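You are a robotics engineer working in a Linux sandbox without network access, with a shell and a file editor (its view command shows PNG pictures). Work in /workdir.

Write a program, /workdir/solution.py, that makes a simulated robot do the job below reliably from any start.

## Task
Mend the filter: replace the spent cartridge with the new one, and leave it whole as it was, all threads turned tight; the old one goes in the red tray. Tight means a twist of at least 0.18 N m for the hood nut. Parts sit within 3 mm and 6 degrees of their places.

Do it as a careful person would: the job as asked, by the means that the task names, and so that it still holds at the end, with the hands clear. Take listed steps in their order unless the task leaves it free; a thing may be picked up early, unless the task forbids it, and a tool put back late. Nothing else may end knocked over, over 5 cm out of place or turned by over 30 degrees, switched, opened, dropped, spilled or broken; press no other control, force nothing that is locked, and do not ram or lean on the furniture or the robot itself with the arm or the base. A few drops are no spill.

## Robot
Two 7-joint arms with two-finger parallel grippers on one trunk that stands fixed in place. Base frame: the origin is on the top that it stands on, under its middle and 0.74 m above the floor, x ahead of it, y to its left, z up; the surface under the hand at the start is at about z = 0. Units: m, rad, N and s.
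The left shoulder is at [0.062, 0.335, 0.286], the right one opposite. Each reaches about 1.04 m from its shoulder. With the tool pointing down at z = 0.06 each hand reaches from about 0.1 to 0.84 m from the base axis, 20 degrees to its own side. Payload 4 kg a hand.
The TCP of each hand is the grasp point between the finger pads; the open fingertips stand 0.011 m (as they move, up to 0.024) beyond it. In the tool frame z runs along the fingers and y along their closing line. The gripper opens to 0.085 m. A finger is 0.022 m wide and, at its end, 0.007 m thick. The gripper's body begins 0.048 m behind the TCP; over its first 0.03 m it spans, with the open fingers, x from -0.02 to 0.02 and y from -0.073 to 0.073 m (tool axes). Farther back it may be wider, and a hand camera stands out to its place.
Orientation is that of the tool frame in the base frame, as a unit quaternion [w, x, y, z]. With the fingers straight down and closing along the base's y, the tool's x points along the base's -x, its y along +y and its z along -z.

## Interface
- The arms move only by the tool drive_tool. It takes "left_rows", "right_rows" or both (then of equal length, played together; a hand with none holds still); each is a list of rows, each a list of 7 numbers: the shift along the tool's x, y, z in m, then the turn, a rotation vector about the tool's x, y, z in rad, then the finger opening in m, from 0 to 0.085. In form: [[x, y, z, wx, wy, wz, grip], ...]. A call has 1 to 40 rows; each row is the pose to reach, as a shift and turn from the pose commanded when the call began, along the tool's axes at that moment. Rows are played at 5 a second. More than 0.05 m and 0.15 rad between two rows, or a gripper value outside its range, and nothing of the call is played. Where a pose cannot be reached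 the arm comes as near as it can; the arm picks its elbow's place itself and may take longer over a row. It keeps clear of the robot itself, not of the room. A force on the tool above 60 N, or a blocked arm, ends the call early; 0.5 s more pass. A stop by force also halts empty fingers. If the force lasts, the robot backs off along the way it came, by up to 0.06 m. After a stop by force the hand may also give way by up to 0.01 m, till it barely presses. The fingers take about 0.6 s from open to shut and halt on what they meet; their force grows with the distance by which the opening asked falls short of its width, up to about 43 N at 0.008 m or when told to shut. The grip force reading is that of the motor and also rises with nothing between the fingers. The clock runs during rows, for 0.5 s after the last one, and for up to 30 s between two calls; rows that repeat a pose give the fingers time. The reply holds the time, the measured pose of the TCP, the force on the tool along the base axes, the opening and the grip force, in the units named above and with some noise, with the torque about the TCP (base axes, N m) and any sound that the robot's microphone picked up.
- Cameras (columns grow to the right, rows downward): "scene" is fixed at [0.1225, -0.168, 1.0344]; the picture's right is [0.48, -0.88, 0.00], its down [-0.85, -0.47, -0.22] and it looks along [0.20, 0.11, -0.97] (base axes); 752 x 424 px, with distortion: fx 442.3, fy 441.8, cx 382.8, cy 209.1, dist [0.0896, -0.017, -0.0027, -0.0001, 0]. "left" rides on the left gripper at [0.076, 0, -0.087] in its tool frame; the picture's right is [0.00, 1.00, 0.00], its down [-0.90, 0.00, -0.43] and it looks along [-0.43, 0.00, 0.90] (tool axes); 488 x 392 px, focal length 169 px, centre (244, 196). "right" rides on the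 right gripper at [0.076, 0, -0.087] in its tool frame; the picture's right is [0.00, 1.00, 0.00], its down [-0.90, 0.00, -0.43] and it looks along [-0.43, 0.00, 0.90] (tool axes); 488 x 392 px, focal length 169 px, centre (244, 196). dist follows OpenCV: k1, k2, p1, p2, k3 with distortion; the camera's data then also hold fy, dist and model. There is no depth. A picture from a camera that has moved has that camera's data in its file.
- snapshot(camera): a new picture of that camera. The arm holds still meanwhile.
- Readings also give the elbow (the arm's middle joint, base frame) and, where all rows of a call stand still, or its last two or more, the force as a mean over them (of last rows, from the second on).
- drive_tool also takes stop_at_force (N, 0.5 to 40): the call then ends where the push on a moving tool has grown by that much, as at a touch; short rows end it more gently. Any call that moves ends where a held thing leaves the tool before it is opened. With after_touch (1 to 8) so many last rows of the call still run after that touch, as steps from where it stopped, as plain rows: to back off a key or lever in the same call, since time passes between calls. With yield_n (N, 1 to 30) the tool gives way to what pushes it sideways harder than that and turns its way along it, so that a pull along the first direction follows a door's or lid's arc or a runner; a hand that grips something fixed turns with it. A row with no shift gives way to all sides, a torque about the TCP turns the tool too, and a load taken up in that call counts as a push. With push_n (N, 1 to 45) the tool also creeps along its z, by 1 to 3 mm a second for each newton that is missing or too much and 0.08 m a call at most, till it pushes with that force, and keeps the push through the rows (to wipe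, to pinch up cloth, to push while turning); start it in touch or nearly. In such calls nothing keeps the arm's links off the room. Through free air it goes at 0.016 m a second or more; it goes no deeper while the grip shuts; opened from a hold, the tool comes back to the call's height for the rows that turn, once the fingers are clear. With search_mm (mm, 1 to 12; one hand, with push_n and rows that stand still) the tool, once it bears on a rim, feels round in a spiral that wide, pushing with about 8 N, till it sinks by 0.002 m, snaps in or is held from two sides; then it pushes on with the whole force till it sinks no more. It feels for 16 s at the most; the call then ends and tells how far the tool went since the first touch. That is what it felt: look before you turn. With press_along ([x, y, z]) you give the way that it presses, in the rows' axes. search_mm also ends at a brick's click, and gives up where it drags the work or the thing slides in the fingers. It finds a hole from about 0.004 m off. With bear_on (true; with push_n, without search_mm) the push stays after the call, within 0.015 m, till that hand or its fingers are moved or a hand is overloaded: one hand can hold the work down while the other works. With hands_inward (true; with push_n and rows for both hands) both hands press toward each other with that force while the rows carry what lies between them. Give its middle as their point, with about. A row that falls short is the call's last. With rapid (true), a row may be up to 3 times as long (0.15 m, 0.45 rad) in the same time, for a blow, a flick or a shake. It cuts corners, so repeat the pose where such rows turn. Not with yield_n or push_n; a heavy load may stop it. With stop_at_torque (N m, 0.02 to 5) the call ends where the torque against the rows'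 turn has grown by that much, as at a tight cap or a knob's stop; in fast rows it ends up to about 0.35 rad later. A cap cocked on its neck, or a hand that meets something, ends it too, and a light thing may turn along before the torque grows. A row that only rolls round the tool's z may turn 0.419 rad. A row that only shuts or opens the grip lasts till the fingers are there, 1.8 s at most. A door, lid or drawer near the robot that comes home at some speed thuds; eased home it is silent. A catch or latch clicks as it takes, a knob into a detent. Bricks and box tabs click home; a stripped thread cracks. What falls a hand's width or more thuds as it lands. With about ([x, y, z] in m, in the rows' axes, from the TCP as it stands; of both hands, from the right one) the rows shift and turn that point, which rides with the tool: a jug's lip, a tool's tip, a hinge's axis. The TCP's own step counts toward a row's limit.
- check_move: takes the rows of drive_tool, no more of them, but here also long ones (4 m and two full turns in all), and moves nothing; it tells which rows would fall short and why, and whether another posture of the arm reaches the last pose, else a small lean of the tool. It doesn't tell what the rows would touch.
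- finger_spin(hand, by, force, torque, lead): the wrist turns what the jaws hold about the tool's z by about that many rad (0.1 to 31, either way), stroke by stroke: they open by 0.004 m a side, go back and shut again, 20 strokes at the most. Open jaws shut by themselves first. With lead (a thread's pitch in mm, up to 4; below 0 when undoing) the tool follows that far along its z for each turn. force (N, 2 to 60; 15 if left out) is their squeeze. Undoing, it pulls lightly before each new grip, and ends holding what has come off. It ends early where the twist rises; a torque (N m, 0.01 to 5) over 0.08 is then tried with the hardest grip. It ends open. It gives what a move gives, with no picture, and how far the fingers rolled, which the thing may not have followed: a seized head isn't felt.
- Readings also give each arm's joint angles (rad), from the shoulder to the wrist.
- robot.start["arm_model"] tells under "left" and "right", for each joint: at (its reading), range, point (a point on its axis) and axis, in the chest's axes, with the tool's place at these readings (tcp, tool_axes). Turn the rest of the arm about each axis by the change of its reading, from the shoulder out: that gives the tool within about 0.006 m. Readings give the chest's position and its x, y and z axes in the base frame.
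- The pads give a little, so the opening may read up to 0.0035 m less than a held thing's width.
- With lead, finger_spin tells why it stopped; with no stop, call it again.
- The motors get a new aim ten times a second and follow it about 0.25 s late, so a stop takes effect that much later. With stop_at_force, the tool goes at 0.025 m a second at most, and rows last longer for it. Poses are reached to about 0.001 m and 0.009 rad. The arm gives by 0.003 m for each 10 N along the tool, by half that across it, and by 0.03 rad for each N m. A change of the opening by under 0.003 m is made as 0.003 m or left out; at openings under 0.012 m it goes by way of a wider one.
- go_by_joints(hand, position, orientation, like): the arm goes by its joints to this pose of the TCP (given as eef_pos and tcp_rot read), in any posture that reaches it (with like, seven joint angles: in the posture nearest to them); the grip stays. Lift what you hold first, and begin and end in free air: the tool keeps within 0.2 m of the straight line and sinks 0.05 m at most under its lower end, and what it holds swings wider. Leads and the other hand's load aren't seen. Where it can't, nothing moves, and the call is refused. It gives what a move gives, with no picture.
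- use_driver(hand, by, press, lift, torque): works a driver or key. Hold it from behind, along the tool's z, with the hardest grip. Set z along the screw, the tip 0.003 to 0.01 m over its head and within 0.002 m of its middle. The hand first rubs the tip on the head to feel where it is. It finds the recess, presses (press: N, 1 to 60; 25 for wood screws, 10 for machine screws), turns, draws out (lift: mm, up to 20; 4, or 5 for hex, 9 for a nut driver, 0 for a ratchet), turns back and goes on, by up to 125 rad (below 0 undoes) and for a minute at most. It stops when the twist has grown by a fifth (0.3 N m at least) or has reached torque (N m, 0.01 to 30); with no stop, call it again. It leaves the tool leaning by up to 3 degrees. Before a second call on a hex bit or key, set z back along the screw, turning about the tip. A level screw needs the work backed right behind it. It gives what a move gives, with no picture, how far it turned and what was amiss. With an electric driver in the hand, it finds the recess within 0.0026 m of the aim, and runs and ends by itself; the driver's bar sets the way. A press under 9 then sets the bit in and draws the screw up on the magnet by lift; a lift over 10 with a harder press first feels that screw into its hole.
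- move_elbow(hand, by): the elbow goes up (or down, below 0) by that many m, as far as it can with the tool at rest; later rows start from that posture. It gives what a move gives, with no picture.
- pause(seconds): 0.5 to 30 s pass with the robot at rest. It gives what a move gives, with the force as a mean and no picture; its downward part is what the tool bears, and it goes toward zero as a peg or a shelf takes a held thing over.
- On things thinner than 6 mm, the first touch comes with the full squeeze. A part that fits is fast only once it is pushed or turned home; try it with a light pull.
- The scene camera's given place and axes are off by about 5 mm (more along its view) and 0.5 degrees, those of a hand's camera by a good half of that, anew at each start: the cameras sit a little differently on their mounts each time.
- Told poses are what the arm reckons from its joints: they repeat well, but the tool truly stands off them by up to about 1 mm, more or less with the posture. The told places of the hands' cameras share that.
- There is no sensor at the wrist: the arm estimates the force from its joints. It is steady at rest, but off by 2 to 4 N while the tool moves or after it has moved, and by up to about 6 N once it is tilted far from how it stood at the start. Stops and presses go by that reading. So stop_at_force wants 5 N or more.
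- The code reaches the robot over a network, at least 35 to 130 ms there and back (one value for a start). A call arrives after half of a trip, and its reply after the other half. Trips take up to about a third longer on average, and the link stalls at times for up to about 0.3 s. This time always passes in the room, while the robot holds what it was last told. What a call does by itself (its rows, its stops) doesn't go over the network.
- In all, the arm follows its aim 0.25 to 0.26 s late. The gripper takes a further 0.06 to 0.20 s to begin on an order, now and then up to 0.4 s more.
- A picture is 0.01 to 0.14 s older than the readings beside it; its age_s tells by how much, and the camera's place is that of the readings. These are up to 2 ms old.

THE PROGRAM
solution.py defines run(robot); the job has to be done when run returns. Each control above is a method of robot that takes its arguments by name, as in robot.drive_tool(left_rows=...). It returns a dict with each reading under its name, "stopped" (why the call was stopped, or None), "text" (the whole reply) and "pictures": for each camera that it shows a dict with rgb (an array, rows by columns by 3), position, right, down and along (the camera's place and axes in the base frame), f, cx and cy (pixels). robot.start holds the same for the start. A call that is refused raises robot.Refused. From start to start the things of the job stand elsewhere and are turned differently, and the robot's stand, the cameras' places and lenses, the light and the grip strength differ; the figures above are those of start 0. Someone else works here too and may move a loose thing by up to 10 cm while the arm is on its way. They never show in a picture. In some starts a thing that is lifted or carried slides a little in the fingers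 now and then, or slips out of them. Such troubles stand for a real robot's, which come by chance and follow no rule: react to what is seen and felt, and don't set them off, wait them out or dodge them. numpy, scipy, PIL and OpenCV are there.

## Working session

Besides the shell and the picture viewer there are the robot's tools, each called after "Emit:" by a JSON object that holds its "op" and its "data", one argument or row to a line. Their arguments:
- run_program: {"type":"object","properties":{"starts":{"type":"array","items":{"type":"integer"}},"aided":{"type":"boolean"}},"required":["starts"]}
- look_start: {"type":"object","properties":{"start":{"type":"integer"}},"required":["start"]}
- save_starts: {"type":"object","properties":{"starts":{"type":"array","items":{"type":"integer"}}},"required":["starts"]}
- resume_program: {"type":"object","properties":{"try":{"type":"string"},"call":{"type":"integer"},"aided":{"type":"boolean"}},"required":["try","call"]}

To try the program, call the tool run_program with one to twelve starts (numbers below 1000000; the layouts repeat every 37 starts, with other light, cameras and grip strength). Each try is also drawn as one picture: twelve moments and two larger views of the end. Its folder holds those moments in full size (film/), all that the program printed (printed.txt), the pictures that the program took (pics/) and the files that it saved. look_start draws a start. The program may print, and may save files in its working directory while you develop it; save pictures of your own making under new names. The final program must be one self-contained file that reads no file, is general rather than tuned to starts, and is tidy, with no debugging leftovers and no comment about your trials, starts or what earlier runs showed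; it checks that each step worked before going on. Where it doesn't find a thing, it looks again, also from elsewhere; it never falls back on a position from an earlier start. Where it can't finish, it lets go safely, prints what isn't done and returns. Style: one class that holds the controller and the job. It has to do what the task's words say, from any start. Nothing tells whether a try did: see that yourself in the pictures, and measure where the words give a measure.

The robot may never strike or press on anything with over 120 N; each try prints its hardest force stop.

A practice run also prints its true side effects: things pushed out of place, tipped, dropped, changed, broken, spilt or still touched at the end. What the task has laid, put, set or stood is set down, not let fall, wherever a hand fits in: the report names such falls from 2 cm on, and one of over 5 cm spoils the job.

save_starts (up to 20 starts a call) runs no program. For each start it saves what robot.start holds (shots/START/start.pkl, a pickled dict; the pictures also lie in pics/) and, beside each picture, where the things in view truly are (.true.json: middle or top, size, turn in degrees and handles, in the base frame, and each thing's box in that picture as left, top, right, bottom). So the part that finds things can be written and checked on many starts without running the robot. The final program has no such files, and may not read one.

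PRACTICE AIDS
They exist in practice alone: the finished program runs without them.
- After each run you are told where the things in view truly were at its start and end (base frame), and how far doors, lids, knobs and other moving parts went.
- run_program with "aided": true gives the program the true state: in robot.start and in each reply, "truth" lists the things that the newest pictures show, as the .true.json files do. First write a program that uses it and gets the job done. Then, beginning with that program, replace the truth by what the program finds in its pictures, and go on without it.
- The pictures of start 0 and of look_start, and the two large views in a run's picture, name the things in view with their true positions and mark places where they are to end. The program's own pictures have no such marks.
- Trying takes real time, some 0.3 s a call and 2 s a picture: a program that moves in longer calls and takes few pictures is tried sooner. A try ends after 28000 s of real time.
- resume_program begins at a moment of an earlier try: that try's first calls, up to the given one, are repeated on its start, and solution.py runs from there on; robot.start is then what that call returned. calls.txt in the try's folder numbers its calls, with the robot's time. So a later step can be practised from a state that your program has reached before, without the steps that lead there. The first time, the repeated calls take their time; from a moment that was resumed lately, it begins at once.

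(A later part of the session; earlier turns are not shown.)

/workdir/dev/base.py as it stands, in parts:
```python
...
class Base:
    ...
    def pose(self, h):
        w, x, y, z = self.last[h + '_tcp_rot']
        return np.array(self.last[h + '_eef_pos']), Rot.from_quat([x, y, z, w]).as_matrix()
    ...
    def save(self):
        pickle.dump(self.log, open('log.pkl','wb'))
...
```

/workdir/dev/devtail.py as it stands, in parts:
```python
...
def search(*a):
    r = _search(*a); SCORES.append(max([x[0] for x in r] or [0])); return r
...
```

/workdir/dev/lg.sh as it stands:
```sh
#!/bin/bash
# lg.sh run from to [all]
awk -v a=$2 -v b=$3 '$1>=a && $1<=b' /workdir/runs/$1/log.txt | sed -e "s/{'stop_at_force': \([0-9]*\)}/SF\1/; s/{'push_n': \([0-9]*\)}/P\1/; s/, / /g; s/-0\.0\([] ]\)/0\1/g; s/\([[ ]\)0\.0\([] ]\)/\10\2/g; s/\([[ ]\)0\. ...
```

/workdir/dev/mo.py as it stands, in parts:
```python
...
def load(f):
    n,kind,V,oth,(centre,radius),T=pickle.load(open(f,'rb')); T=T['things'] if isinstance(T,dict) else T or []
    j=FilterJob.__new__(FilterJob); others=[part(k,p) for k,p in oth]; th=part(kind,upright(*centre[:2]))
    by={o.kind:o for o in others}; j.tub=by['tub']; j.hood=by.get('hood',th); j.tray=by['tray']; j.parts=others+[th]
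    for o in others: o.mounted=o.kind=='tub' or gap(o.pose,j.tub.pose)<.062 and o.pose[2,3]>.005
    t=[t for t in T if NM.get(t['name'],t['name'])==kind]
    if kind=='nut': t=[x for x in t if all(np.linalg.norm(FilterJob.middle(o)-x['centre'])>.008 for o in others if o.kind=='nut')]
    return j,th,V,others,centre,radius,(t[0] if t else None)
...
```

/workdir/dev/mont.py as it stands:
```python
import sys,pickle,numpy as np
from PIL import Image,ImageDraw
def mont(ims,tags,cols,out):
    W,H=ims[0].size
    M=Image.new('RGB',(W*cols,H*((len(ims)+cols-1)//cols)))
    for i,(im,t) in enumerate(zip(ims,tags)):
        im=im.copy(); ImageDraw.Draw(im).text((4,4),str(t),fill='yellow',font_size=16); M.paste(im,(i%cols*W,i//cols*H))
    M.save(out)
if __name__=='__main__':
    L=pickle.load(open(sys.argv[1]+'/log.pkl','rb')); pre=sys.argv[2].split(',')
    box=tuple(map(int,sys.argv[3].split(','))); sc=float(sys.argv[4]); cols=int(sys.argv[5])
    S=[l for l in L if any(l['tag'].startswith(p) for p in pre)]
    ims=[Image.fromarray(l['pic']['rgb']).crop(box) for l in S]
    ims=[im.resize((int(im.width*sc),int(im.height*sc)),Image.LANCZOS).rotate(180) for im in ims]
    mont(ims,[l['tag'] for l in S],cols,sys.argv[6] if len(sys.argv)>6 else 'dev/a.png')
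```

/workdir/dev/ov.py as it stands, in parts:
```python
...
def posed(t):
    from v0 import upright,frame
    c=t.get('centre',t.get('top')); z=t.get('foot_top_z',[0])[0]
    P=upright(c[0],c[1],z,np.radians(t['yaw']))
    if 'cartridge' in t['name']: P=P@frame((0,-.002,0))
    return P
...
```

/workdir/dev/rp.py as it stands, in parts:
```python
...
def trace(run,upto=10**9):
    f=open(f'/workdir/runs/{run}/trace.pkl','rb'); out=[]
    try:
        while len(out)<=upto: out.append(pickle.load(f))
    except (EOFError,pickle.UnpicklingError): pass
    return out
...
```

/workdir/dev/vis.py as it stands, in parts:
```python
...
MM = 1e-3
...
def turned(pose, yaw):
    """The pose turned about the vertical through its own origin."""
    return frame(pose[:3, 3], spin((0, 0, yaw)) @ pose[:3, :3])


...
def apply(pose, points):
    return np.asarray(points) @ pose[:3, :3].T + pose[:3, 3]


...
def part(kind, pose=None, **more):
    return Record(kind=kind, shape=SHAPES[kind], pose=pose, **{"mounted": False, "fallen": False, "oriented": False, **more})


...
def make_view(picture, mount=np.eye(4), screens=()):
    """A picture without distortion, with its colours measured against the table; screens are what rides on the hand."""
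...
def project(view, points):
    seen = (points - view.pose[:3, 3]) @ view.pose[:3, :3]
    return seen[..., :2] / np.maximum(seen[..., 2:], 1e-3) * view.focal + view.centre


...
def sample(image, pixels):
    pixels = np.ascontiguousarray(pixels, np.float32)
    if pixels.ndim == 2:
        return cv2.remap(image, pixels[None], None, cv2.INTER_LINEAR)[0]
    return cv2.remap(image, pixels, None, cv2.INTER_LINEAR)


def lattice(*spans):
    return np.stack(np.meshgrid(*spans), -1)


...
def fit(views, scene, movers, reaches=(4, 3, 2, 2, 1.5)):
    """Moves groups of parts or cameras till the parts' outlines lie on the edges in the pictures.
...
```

```bash
cd /workdir && grep -A22 "STEP put the new" runs/023_start13/log.txt | cut -c1-200; grep -A22 "STEP put the new" runs/023_start11/log.txt | grep -v '  \. ' | cut -c1-200; cat dev/rp.py dev/mp.py
```

```text
181 375.3 STEP put the new cartridge in @694/31
182 378.8    . l 13 [-0.1245, 0.4527, -0.007, -0.0083, 0.0194, 1.4496, 0.066]  -> [0.1717, -0.2536, 0.138] w 0.0659 g 0.2 F [-1.5, -1.1, -1.0] T 0.0 j7 0.216 @698/31
183 378.8   spot 0.0 True [0.77] new c [163.8, -207.6, 28.0] 23.8 tilt0.0 f0.85 ERR [-2.2, 4.4, 0.0] yaw -156.0 tilt 0 @699/32
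184 381.7    . l 9 [-0.0215, -0.0395, -0.0015, -0.0074, 0.0056, -1.0174, 0.066]  -> [0.2066, -0.2252, 0.1405] w 0.0659 g 0.0 F [-2.2, -1.8, -1.4] T 0.07 j7 -0.576 @702/32
185 381.7   spot 0.0 True [0.77] new c [163.7, -207.7, 28.0] 23.8 tilt0.0 f0.80 ERR [-2.3, 4.3, 0.0] yaw -156.0 tilt 0 @703/32
186 384.2    . l 7 [-0.0131, -0.0318, -0.0, 0.0029, 0.0012, -0.7839, 0.066]  -> [0.2059, -0.1901, 0.1395] w 0.0659 g 0.0 F [-2.1, -2.6, -1.5] T -0.06 j7 -1.222 @705/32
187 384.2   spot 0.0 True [0.75] new c [163.6, -208.2, 28.0] 23.8 tilt0.0 f1.00 ERR [-2.4, 3.8, 0.0] yaw -156.0 tilt 0 @707/32
187 384.2 TROUBLE the label of the new cartridge isn't to be seen ['put_on', 'pick', 'grasp', 'orient'] @707/32
188 385.7    . l 2 [0.0003, -0.0004, 0.0001, -0.0003, -0.0012, -0.0004, 0.066]  -> [0.206, -0.1902, 0.1395] w 0.0659 g 0.0 F [-2.2, -2.6, -1.6] T -0.04 j7 -1.22 @709/32
189 389.1    . l 14 [-0.0561, 0.0446, 0.0002, 0.0037, -0.0018, 1.8014, 0.066]  -> [0.1726, -0.2527, 0.1396] w 0.0659 g 0.0 F [-1.3, -0.8, -2.6] T 0.04 j7 0.227 @713/32
190 389.1   spot 0.0 True [0.75] new c [163.8, -207.8, 28.0] 23.8 tilt0.0 f0.85 ERR [-2.2, 4.2, 0.0] yaw -156.0 tilt 0 @714/33
191 391.9    . l 9 [-0.0219, -0.0384, -0.0001, 0.0008, 0.0011, -1.0148, 0.066]  -> [0.2067, -0.2249, 0.1396] w 0.0659 g 0.0 F [-3.0, -1.3, -1.3] T 0.0 j7 -0.588 @716/33
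192 391.9   spot 0.0 True [0.77] new c [163.5, -208.0, 28.0] 23.9 tilt0.0 f0.82 ERR [-2.5, 4.0, 0.0] yaw -156.0 tilt 0 @718/33
193 394.5    . l 7 [-0.0132, -0.0313, -0.0001, 0.0005, 0.0007, -0.7841, 0.066]  -> [0.2048, -0.191, 0.1402] w 0.0659 g 0.0 F [-2.5, -1.3, -0.6] T 0.0 j7 -1.229 @720/33
194 394.5   spot 0.0 True [0.75] new c [164.7, -208.6, 28.0] 24.1 tilt0.0 f0.99 ERR [-1.3, 3.4, 0.0] yaw -156.0 tilt 0 @722/34
194 394.5 TROUBLE the label of the new cartridge isn't to be seen ['put_on', 'pick', 'grasp', 'orient'] @722/34
195 396.0    . l 2 [-0.0005, -0.0001, -0.0003, 0.0003, -0.0013, -0.0032, 0.066]  -> [0.2048, -0.1911, 0.1402] w 0.0659 g 0.1 F [-2.7, -0.6, -0.8] T -0.1 j7 -1.232 @723/34
196 399.4    . l 14 [-0.0549, 0.0444, 0.0002, 0.0025, -0.0006, 1.8004, 0.066]  -> [0.1726, -0.2543, 0.1399] w 0.0659 g 0.1 F [-2.7, -1.3, 0.4] T 0.02 j7 0.213 @726/34
197 399.4   spot 0.0 True [0.75] new c [163.9, -207.6, 28.0] 23.8 tilt0.0 f0.84 ERR [-2.1, 4.4, 0.0] yaw -156.0 tilt 0 @728/34
198 402.3    . l 9 [-0.0217, -0.0386, -0.0001, -0.001, 0.0015, -1.0115, 0.066]  -> [0.2063, -0.2253, 0.1399] w 0.0659 g 0.0 F [-1.9, -1.5, -1.6] T 0.03 j7 -0.579 @730/34
199 402.3   spot 0.0 True [0.77] new c [163.7, -208.0, 28.0] 23.8 tilt0.0 f0.81 ERR [-2.3, 4.0, 0.0] yaw -156.0 tilt 0 @732/34
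200 404.7    . l 7 [-0.0134, -0.032, 0.0002, -0.0001, 0.0006, -0.7864, 0.066]  -> [0.2053, -0.191, 0.1401] w 0.0659 g 0.0 F [-2.0, -1.7, -2.7] T -0.01 j7 -1.225 @734/34
201 404.7   spot 0.0 True [0.76] new c [163.8, -208.3, 28.0] 23.9 tilt0.0 f0.99 ERR [-2.2, 3.7, 0.0] yaw -156.0 tilt 0 @735/35
181 370.7 STEP put the new cartridge in @674/31
183 374.1   spot 0.0 True [0.73] new c [461.0, -75.5, 28.0] -36.2 tilt0.0 f0.92 ERR [1.0, -0.5, 0.0] yaw -36.0 tilt 0 @678/31
185 375.9   spot 0.0 True [0.74] new c [461.1, -75.1, 28.0] -36.3 tilt0.0 f0.89 ERR [1.1, -0.1, -0.0] yaw -36.0 tilt 0 @681/32
187 379.6   spot 0.0 True [0.74] new c [461.1, -75.7, 28.0] -36.3 tilt0.0 f0.90 ERR [1.1, -0.7, 0.0] yaw -36.0 tilt 0 @686/32
190 386.2   spot 0.0 True [0.73] new c [460.7, -75.1, 28.0] -36.2 tilt0.0 f0.90 ERR [0.7, -0.1, 0.0] yaw -36.0 tilt 0 @694/32
192 390.9   spot 0.0 True [0.72] new c [461.0, -75.7, 28.0] -36.3 tilt0.0 f0.96 ERR [1.0, -0.7, 0.0] yaw -36.0 tilt 0 @700/33
194 394.5   spot 0.0 True [0.72] new c [461.4, -75.9, 28.0] -36.3 tilt0.0 f0.99 ERR [1.4, -0.9, 0.0] yaw -36.0 tilt 0 @704/33
197 401.2   spot 0.0 True [0.71] new c [461.1, -75.6, 28.0] -36.2 tilt0.0 f0.95 ERR [1.1, -0.6, 0.0] yaw -36.0 tilt 0 @711/34
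197 401.2 TROUBLE the label of the new cartridge isn't to be seen ['put_on', 'pick', 'grasp', 'orient'] @711/34
200 405.3   spot 0.0 True [0.73] new c [460.9, -75.3, 28.0] -36.3 tilt0.0 f0.93 ERR [0.9, -0.3, 0.0] yaw -36.0 tilt 0 @716/34
202 407.3   spot 0.0 True [0.74] new c [460.9, -75.6, 28.0] -36.4 tilt0.0 f0.89 ERR [0.9, -0.6, 0.0] yaw -36.0 tilt 0 @719/34
import sys,pickle,io,contextlib,importlib.util,os,numpy as np
sys.path.insert(0,'/workdir/dev')
from PIL import Image
from mont import mont
def trace(run,upto=10**9):
    f=open(f'/workdir/runs/{run}/trace.pkl','rb'); out=[]
    try:
        while len(out)<=upto: out.append(pickle.load(f))
    except (EOFError,pickle.UnpicklingError): pass
    return out
def pics(run,ns,box=(0,0,488,392),sc=1,cols=4,out='/workdir/dev/a.png'):
    T=trace(run,max(ns)); ims=[]
    for n in ns:
        p=list(T[n][2]['pictures'].values())[0]; im=Image.fromarray(p['rgb']).crop(box)
        ims.append(im.resize((int(im.width*sc),int(im.height*sc)),Image.LANCZOS).rotate(180))
    mont(ims,ns,min(cols,len(ns)),out)
def snaps(run): return [i for i,t in enumerate(trace(run)) if t[0]=='snapshot']
if __name__=='__main__':
    a=sys.argv; box=tuple(map(int,a[3].split(','))) if len(a)>3 else (0,0,488,392)
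    pics(a[1],[int(x) for x in a[2].split(',')],box,float(a[4]) if len(a)>4 else 1,int(a[5]) if len(a)>5 else 4)
"""mp.py box scale cols run:n run:n ..."""
import sys; sys.path.insert(0,'/workdir/dev')
from rp import *
box=tuple(map(int,sys.argv[1].split(','))); sc=float(sys.argv[2]); ims=[]; names=[]
for a in sys.argv[4:]:
    run,n=a.split(':'); n=int(n); T=trace(run,n+12)
    n=next(i for i in range(n,len(T)) if T[i][0]=='snapshot' and T[i][1]['camera']!='scene')
    im=Image.fromarray(list(T[n][2]['pictures'].values())[0]['rgb']).crop(box)
    ims.append(im.resize((int(im.width*sc),int(im.height*sc)),Image.LANCZOS).rotate(180)); names.append(run[4:]+':%d'%n)
mont(ims,names,min(int(sys.argv[3]),len(ims)),'/workdir/dev/a.png')
```

```bash
cd /workdir && python dev/mp.py 144,110,344,310 1.2 6 023_start11:183 023_start11:185 023_start11:187 023_start11:190 023_start11:192 023_start11:194 023_start11:197 023_start13:183 023_start13:185 023_start13:187 023_start1:190 023_start1:192
```

```text
(no output)
```

View /workdir/dev/a.png

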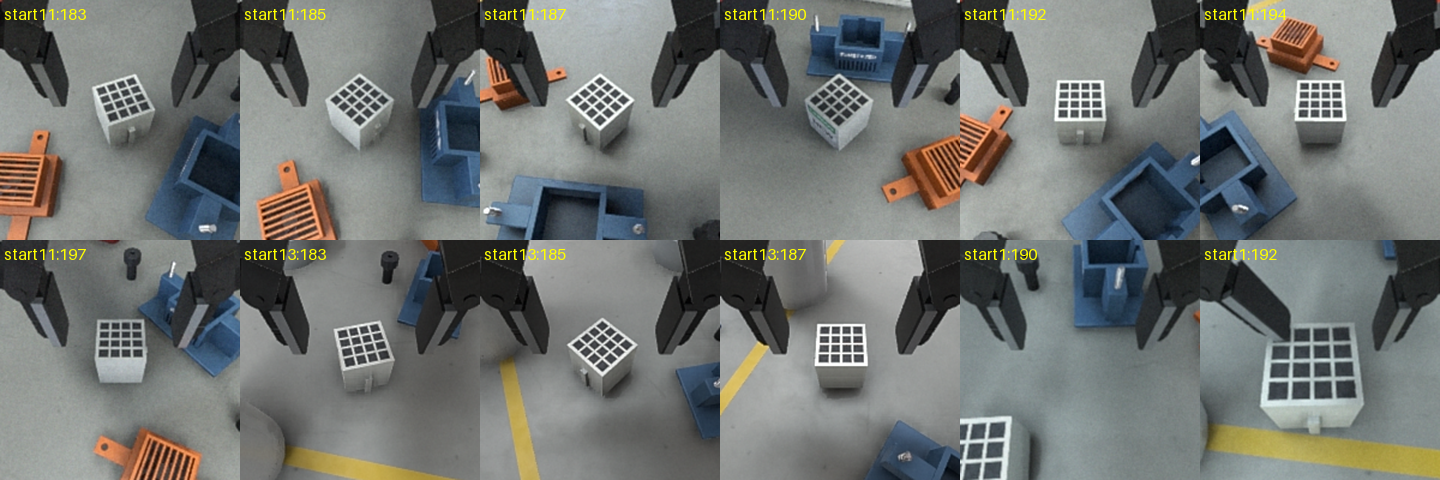

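```bash
cd /workdir && ls runs | cut -d_ -f1 | uniq -c | tr '\n' ' '; du -sh runs; cat dev/ov.py | head -40; cat > dev/t25.py <<'E'
"""collects hand views of the standing new cartridge with its true pose"""
import sys,glob,pickle; sys.path.insert(0,'/workdir/dev')
import numpy as np
from rp import trace
from ov import posed
exec(open('/workdir/dev/vis.py').read())
out=[]
for d in sorted(glob.glob('/workdir/runs/0[12]*_start*')):
    run=d.split('/')[-1]
    try: T=trace(run)
    except FileNotFoundError: continue
    w={'left':.085,'right':.085}; last=None; n=0
    for i,(name,kw,r) in enumerate(T):
        if not isinstance(r,dict): continue
        for a in w: w[a]=r.get(a+'_width',w[a])
        if name!='snapshot' or kw['camera']=='scene' or not r.get('truth'): continue
        tr=r['truth']; tr=tr['things'] if isinstance(tr,dict) else tr
        t=[x for x in tr if x['name']=='new cartridge' and not x.get('tilt') and abs(x['centre'][2]-.028)<.001]
        if not t: continue
        p=r['pictures'][kw['camera']]; pos=np.array(p['position']); c=np.array(t[0]['centre'])
        if not .08<np.linalg.norm((pos-c)[:2])<.17 or not .2<pos[2]<.26: continue
        v=make_view(p); px=project(v,c)
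        if np.abs(px-v.centre).max()>70: continue
        if last is not None and np.linalg.norm(pos-last)<.02: continue
        last=pos; n+=1
        if n<8: out.append((run,i,{k:p[k] for k in p},w[kw['camera']],t[0]))
    print(run,n,end='; ',flush=True)
pickle.dump(out,open('/workdir/dev/nc.pkl','wb')); print(len(out))
E
timeout 550 python dev/t25.py
```

```text
      1 003       1 004       1 005       1 006       1 007       1 008       1 009       1 010       1 011       2 012       6 013       1 014       1 015       4 016       4 017       3 018      12 019      10 020      10 021       5 022      12 023 11G	runs
import sys,pickle,numpy as np,cv2
sys.path.insert(0,'/workdir/dev')
from PIL import Image,ImageDraw
from mont import mont
def toolof(rd,h='left'):
    from v0 import frame,Rotation
    w,x,y,z=rd[h+'_tcp_rot']; return frame(rd[h+'_eef_pos'],Rotation.from_quat([x,y,z,w]).as_matrix())
def draw(view,marks,box,sc,rot=True):
    im=Image.fromarray(np.clip(view.rgb,0,255).astype(np.uint8)).crop(box); im=im.resize((int(im.width*sc),int(im.height*sc)),Image.BICUBIC)
    d=ImageDraw.Draw(im)
    for uv,col in marks:
        for u,v in uv:
            x,y=(u+.5-box[0])*sc,(v+.5-box[1])*sc; d.rectangle([x-1,y-1,x,y],fill=col)
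    return im.rotate(180) if rot else im
def loadlog(run): return pickle.load(open(f'/workdir/runs/{run}/log.pkl','rb'))
def tr(l,name):
    T=l['truth']; T=T['things'] if isinstance(T,dict) else T
    return [t for t in T if t['name']==name]
import json
def shot(s):
    st=pickle.load(open(f'/workdir/shots/{s}/start.pkl','rb'))
    T=json.load(open(f'/workdir/shots/{s}/pics/000_scene.true.json'))['things']
    return st,T
def posed(t):
    from v0 import upright,frame
    c=t.get('centre',t.get('top')); z=t.get('foot_top_z',[0])[0]
    P=upright(c[0],c[1],z,np.radians(t['yaw']))
    if 'cartridge' in t['name']: P=P@frame((0,-.002,0))
    return P
def camtool(pic):
    from v1 import frame,Rotation,spin
    axes=Rotation.from_matrix(np.array([pic['right'],pic['down'],pic['along']]).T).as_matrix()
    return frame(pic['position'],axes)@np.linalg.inv(frame((.0763,0,-.0875),spin((-.3488,-.3487,1.5427))))
W=dict(newat=.075,newgrip=.05,newover=.05,newover2=.05,newin=.05,hoodgrip=.062,hoodover=.062,hoodin=.062,nutgrip=.024,nutover=.024,nutin=.024,nut0open=.045,nut1open=.045,oldat=.07,oldgrip=.05,oldup=.05,oldup2=.05,oldtray=.05,newleft=.07,oldleft=.07,nut0up=.024,nut1up=.024,nut0low=.024,nut1low=.024,hoodup=.062,hoodup2=.062)
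016_start0 0; 016_start11 0; 016_start13 0; 016_start7 0; 017_start0 1; 017_start11 7; 017_start13 4; 017_start7 1; 018_start0 0; 018_start11 0; 018_start21 0; 019_start1 9; 019_start11 4; 019_start12 0; 019_start13 3; 019_start18 4; 019_start2 1; 019_start21 3; 019_start29 4; 019_start3 0; 019_start30 1; 019_start7 3; 019_start9 0; 020_start1 5; 020_start11 4; 020_start12 3; 020_start13 0; 020_start18 4; 020_start2 4; 020_start3 0; 020_start30 31; 020_start7 21; 020_start9 3; 021_start0 5; 021_start10 2; 021_start14 2; 021_start16 0; 021_start20 3; 021_start24 14; 021_start29 23; 021_start35 0; 021_start4 4; 021_start6 0; 022_start0 0; 022_start1 0; 022_start11 0; 022_start2 0; 022_start4 0; 023_start1 4; 023_start10 2; 023_start11 56; 023_start12 4; 023_start13 24; 023_start18 4; 023_start29 4; 023_start3 1; 023_start30 5; 023_start35 1; 023_start7 3; 023_start9 14; 159
```

```bash
cd /workdir && cat > dev/t26.py <<'E'
import sys,pickle; sys.path.insert(0,'/workdir/dev')
import numpy as np
from ov import posed
from PIL import Image
from mont import mont
exec(open('/workdir/dev/vis.py').read())
D=pickle.load(open('/workdir/dev/nc.pkl','rb')); out=[]; ims={0:[],1:[],2:[]}
for run,i,p,w,t in D:
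    v=make_view(p); th=part('new cartridge',posed(t)); fit([v],[th],[([th],(0.01,0.01,0.003,0,0,.05))])
    out.append((run,i,p,th.pose))
    for k in range(4):
        P=turned(th.pose,k*np.pi/2); pts=apply(P,lattice(np.linspace(-25,25,60),[-25.1],np.linspace(56,0,66))[0].transpose(1,0,2)*MM)
        way=v.pose[:3,3]-pts.mean((0,1))
        if way@P[:3,:3]@(0,-1,0)>.15*np.linalg.norm(way): ims[{0:0,2:1}.get(k,2)].append(np.clip(sample(v.rgb,project(v,pts)),0,255).astype(np.uint8))
pickle.dump(out,open('/workdir/dev/nc2.pkl','wb')); print([len(x) for x in ims.values()])
rows=[]
for k in ims:
    L=ims[k][:66]; L+= [np.zeros_like(L[0])]*(-len(L)%22)
    rows+=[np.hstack([np.pad(x,((2,2),(2,2),(0,0))) for x in L[i:i+22]]) for i in range(0,len(L),22)]
Image.fromarray(np.vstack(rows)).save('/workdir/dev/a.png')
E
python dev/t26.py
```

```text
[47, 77, 129]
```

View /workdir/dev/a.png

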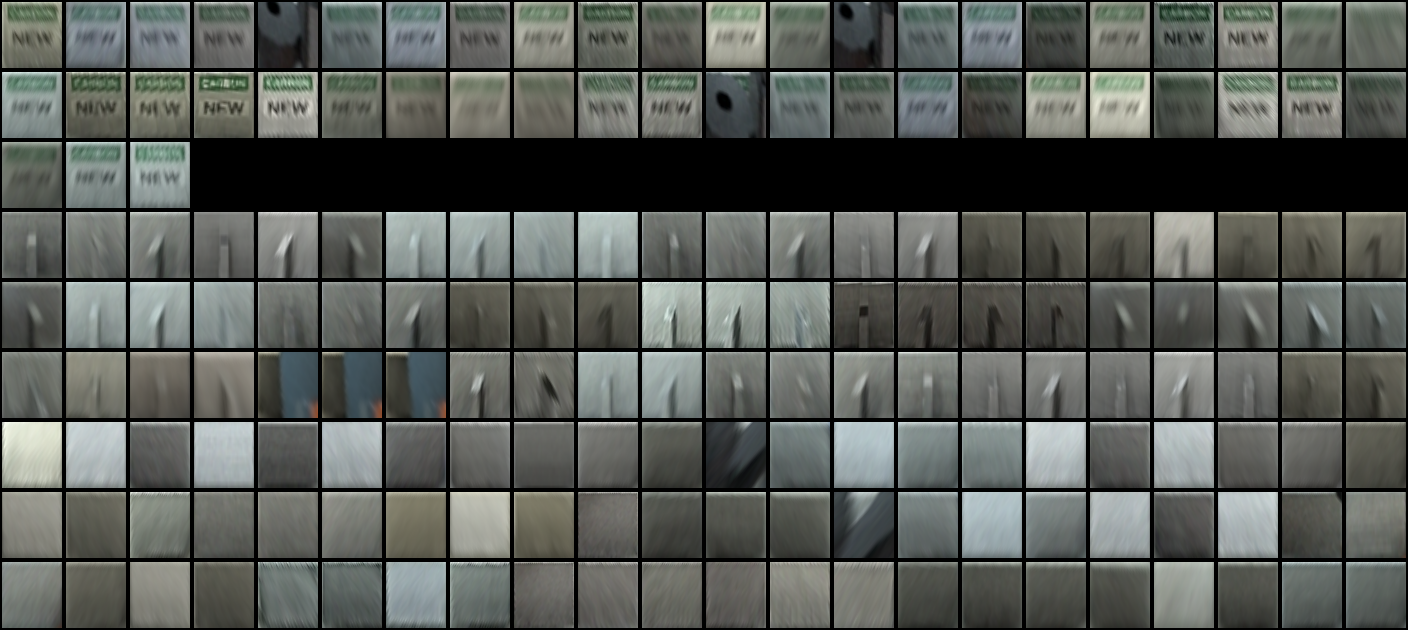

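```bash
cd /workdir && cat > dev/t27.py <<'E'
import sys,pickle; sys.path.insert(0,'/workdir/dev')
import numpy as np
exec(open('/workdir/dev/vis.py').read())
np.set_printoptions(precision=3,suppress=True,linewidth=200)
D=pickle.load(open('/workdir/dev/nc2.pkl','rb')); F={0:[],1:[],2:[]}
for run,i,p,pose in D:
    v=make_view(p)
    for k in range(4):
        P=turned(pose,k*np.pi/2); pts=apply(P,lattice(np.linspace(-20,20,17),[-25.1],np.arange(52.5,4,-2.5))[0].transpose(1,0,2)*MM)
        way=v.pose[:3,3]-pts.mean((0,1))
        if way@P[:3,:3]@(0,-1,0)<.15*np.linalg.norm(way): continue
        red,blue,light=np.moveaxis(sample(v.tint,project(v,pts)),2,0)
        green=-(red+blue)/2
        label=green[1:5].mean()-green[12:].mean()
        L=light[7:]; L=L-np.median(L,1,keepdims=True); L=L-np.outer(np.ones(len(L)),np.linspace(-1,1,17))*(L[:,-3:].mean()-L[:,:3].mean())/1.75
        a=np.sqrt((L[:,5:12]**2).mean()); b=np.sqrt((np.c_[L[:,:3],L[:,-3:]]**2).mean())
        F[{0:0,2:1}.get(k,2)].append((label,a,b,a-b,a-2*b,run,i))
for k in F:
    A=np.array([f[:5] for f in F[k]]); print(k); print(np.percentile(A,[0,5,10,25,50,75,90,95,100],axis=0).T)
print([f for f in F[2] if f[4]>.005]); print([f for f in F[0] if f[0]<.04])
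E
python dev/t27.py
```

```text
0
[[ 0.03   0.037  0.068  0.097  0.117  0.127  0.154  0.165  0.181]
 [ 0.026  0.037  0.038  0.042  0.05   0.066  0.089  0.163  0.48 ]
 [ 0.048  0.062  0.074  0.091  0.097  0.113  0.145  0.241  0.293]
 [-0.094 -0.062 -0.06  -0.053 -0.048 -0.039 -0.021 -0.012  0.188]
 [-0.379 -0.21  -0.193 -0.161 -0.147 -0.13  -0.097 -0.092 -0.059]]
1
[[-0.01  -0.005 -0.004 -0.001  0.001  0.003  0.007  0.008  0.015]
 [ 0.034  0.05   0.071  0.092  0.16   0.231  0.29   0.31   0.359]
 [ 0.014  0.017  0.019  0.028  0.038  0.049  0.076  0.095  0.154]
 [-0.022  0.009  0.027  0.052  0.114  0.193  0.246  0.27   0.3  ]
 [-0.167 -0.042 -0.019  0.011  0.077  0.138  0.208  0.231  0.281]]
2
[[-0.025 -0.003 -0.002 -0.001  0.001  0.003  0.005  0.007  0.027]
 [ 0.006  0.01   0.012  0.014  0.017  0.022  0.027  0.039  0.239]
 [ 0.007  0.012  0.015  0.02   0.026  0.033  0.044  0.058  0.311]
 [-0.161 -0.032 -0.022 -0.017 -0.008 -0.002  0.004  0.006  0.021]
 [-0.472 -0.092 -0.068 -0.048 -0.035 -0.021 -0.012 -0.007  0.006]]
[(np.float32(0.002701763), np.float64(0.035348203445479676), np.float64(0.01459887742454051), np.float64(0.020749326020939166), np.float64(0.0061504485963986555), '019_start29', 176)]
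[(np.float32(0.030208692), np.float64(0.19160092911978144), np.float64(0.285436786029128), np.float64(-0.09383585690934654), np.float64(-0.3792726429384745), '019_start1', 129), (np.float32(0.035876106), np.float64(0.3260257940958266), np.float64(0.27968135513645453), np.float64(0.04634443895937207), np.float64(-0.23333691617708247), '020_start1', 132), (np.float32(0.036784433), np.float64(0.03646330947608023), np.float64(0.047826009241413926), np.float64(-0.011362699765333696), np.float64(-0.05918870900674762), '020_start7', 210), (np.float32(0.03896649), np.float64(0.48047196057293445), np.float64(0.29288950688884485), np.float64(0.1875824536840896), np.float64(-0.10530705320475525), '023_start1', 133)]
```

```bash
cd /workdir && n=$(grep "TROUBLE the hood isn" runs/023_start30/log.txt | cut -d' ' -f1); W=170 dev/lg.sh 023_start30 $((n-16)) $((n+8)); n=$(grep "STEP tighten the second" runs/023_start29/log.txt | cut -d' ' -f1); W=150 dev/lg.sh 023_start29 $((n+30)) $((n+110)) all | grep -E "P15|\[0 0 0 0 0 0|seat" | awk '{print $1,$2,$(NF-4),$(NF-3),$(NF-2),$(NF-1), $(NF-7),$(NF-6),$(NF-5)}' | tail -32; grep seat runs/023_start29/log.txt | tail -3
```

```text
264 498.6 spot 0 True [.92] tub [638.5 446.0 33.0] -115.1 tilt0.0 f0.74 ERR [.5 -1.0 0] yaw -116.0 tilt 0 @881/50
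266 500.4 gauge tub [638.6 446.0 33.0] -115.1 tilt0.0 f0.72 ERR [.6 -1.0 0] yaw -116.0 tilt 0 @884/51
268 502.9 gauge tub [638.6 445.6 33.0] -115.0 tilt0.0 f0.80 ERR [.6 -1.4 0] yaw -116.0 tilt 0 @888/51
273 515.4 gauge tub [637.0 446.2 33.0] -116.5 tilt0.0 f0.85 ERR [0 -.8 0] yaw -117.0 tilt 0 @906/51
278 529.8 spot 0 True [.96] tub [629.8 451.0 33.0] -124.8 tilt0.0 f0.24 ERR [-.2 -1.0 0] yaw -125.0 tilt 0 @928/53
278 529.8 gauge tub [629.8 451.0 33.0] -124.8 tilt0.0 f0.24 ERR [-.2 -1.0 0] yaw -125.0 tilt 0 @928/53
278 529.8 TROUBLE the hood isn't seen where it should be ['tighten' 'regrip' 'gauge' 'gauge'] @928/53
281 533.2 spot 0 True [.94] tub [629.7 451.0 33.0] -124.8 tilt0.0 f0.87 ERR [-.3 -1.0 0] yaw -125.0 tilt 0 @932/53
283 534.9 gauge tub [629.8 450.9 33.0] -124.8 tilt0.0 f0.88 ERR [-.2 -1.1 0] yaw -125.0 tilt 0 @935/54
285 537.6 gauge tub [629.8 450.9 33.0] -124.8 tilt0.0 f0.86 ERR [-.2 -1.1 0] yaw -125.0 tilt 0 @938/54
439 762.6 T .12 j7 -1.593 [0 .9 -1.3]
444 774.5 T .16 j7 -1.559 [1.4 -.2 -1.8]
449 786.7 T .11 j7 -1.536 [1.0 .1 -1.6]
450 787.9 T .17 j7 -1.543 [1.2 .1 -1.5]
451 789.1 T .16 j7 -1.365 [-4.0 -2.4 14.5]
453 791.2 T .22 j7 -1.185 [-2.0 -.8 15.5]
455 793.3 T .08 j7 -1.012 [-.3 -.5 14.7]
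457 795.3 T .14 j7 -.841 [-.4 -1.6 14.2]
459 797.4 T .05 j7 -.672 [-.5 -2.5 16.2]
461 799.4 T .07 j7 -.501 [-1.3 -1.2 13.9]
463 801.4 T .21 j7 -.335 [-.7 -1.1 18.7]
465 803.4 T .07 j7 -.166 [-.1 -.6 12.3]
467 805.4 T .12 j7 -.002 [-1.6 .3 14.2]
469 807.3 T 0 j7 .168 [-1.7 -1.2 14.9]
471 809.3 T .15 j7 .333 [-1.5 -2.9 15.3]
473 811.3 T .08 j7 .501 [-1.0 -1.9 14.6]
475 813.2 T .17 j7 .663 [-2.1 -1.8 16.2]
477 815.1 T .04 j7 .831 [-2.5 -3.2 14.4]
479 817.1 T .22 j7 .997 [-2.7 -3.3 15.3]
481 819.1 T .12 j7 1.155 [-2.7 -4.0 15.4]
483 821.1 T .13 j7 1.319 [-1.9 -4.1 15.1]
485 823.1 T .17 j7 1.485 [-1.9 -2.3 13.2]
487 825.1 T .22 j7 1.648 [-1.9 -3.8 14.8]
489 827.2 T .19 j7 1.81 [-2.0 -2.9 13.1]
491 829.2 T .2 j7 1.977 [-2.1 -3.0 16.1]
493 831.2 T .26 j7 2.14 [-2.8 -3.1 15.2]
495 833.2 T .33 j7 2.297 [-4.1 -1.8 16.1]
497 836.1 T .09 j7 2.299 [.4 -.3 -1.3]
501 843.3 T .08 j7 -1.559 [2.0 -1.0 -.1]
502 844.6 T .09 j7 -1.559 [1.9 -.9 -.3]
503 845.8 T .41 j7 -1.386 [-1.8 -2.9 15.0]
505 848.2 T .07 j7 -1.384 [1.2 -.2 -1.6]
524 873.9   seat True hood [545.7, 430.2, 66.0] 56.4 tilt0.0 f0.76 ERR [1.7, 0.2, 0.0] yaw -123.0 tilt 0 @1512/94
525 873.9   seat True nut [577.1, 478.5, 72.5] 56.9 tilt0.0 f0.88 ERR [1.1, -0.5, 0.5] yaw -39.0 tilt 0 @1514/94
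526 873.9   seat True nut [513.8, 381.3, 72.5] 56.9 tilt0.0 f0.88 ERR [0.8, 0.3, -0.5] yaw 30.0 tilt 0 @1516/95
```

```bash
cd /workdir && cat > dev/turns.py <<'E'
import sys,re,glob,ast
for f in sorted(glob.glob('/workdir/runs/%s_start*/log.txt'%sys.argv[1])):
    out=[]; on=False; j=None
    for l in open(f):
        if ' STEP ' in l:
            if on: out.append('%.2f %s'%(tot/6.2832,' '.join(T[-7:])))
            on='tighten' in l; tot=0; T=[]
        m=re.search(r' \. [lr] \d+ (\[.*?\]) (.*?) ?->.* w (\S+) .* T (\S+) j7 (\S+)',l)
        if m and on:
            row=ast.literal_eval(m[1])
            if row[6]<.022 and row[5]>0: tot+=row[5]; T.append(m[4].replace('0.','.'))
            elif T and T[-1][0]!='(' and row[6]>.03: T.append('(%s)'%m[4].replace('0.','.'))
    print(f.split('/')[-2],' | '.join(out))
E
python dev/turns.py 023
```

```text
023_start1 
023_start10 6.29 .39 (.16) .39 (.16) .37 .54 (.14) | 6.12 .37 (.27) .19 .22 .33 .53 (.12)
023_start11 
023_start12 6.25 -.1 .09 .01 -.1 -.33 .21 (-.16) | 6.02 -.13 -.22 .01 .02 .1 .13 (-.15)
023_start13 
023_start18 6.12 -.08 .04 (-.06) .07 .23 .49 (.13) | 6.09 .12 .12 -.07 (-.14) .13 .33 (.02)
023_start29 6.15 (.07) .1 .26 .33 (.13) .38 (.1) | 6.05 .19 .2 .26 .33 (.09) .41 (.07)
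023_start3 6.15 .15 (.1) -.03 .13 .27 .39 (.03) | 6.19 .13 .1 .1 .18 (.09) .33 (-.04)
023_start30 6.22 .13 .25 .27 .31 .35 .56 (.16) | 6.12 .38 .35 (.21) .4 .36 .6 (.19)
023_start35 6.19 (.13) .07 .24 .3 .36 .51 (-.03) | 6.02 .18 .15 .09 .32 .35 .35 (.09)
023_start7 6.15 .01 (.0) -.01 .11 .27 .48 (.04) | 6.12 .2 .02 (.04) .05 .07 .33 (-.03)
023_start9 6.12 .07 .22 (.18) .11 .3 .42 (.08) | 6.22 .2 .18 .29 .28 .24 .47 (.14)
```

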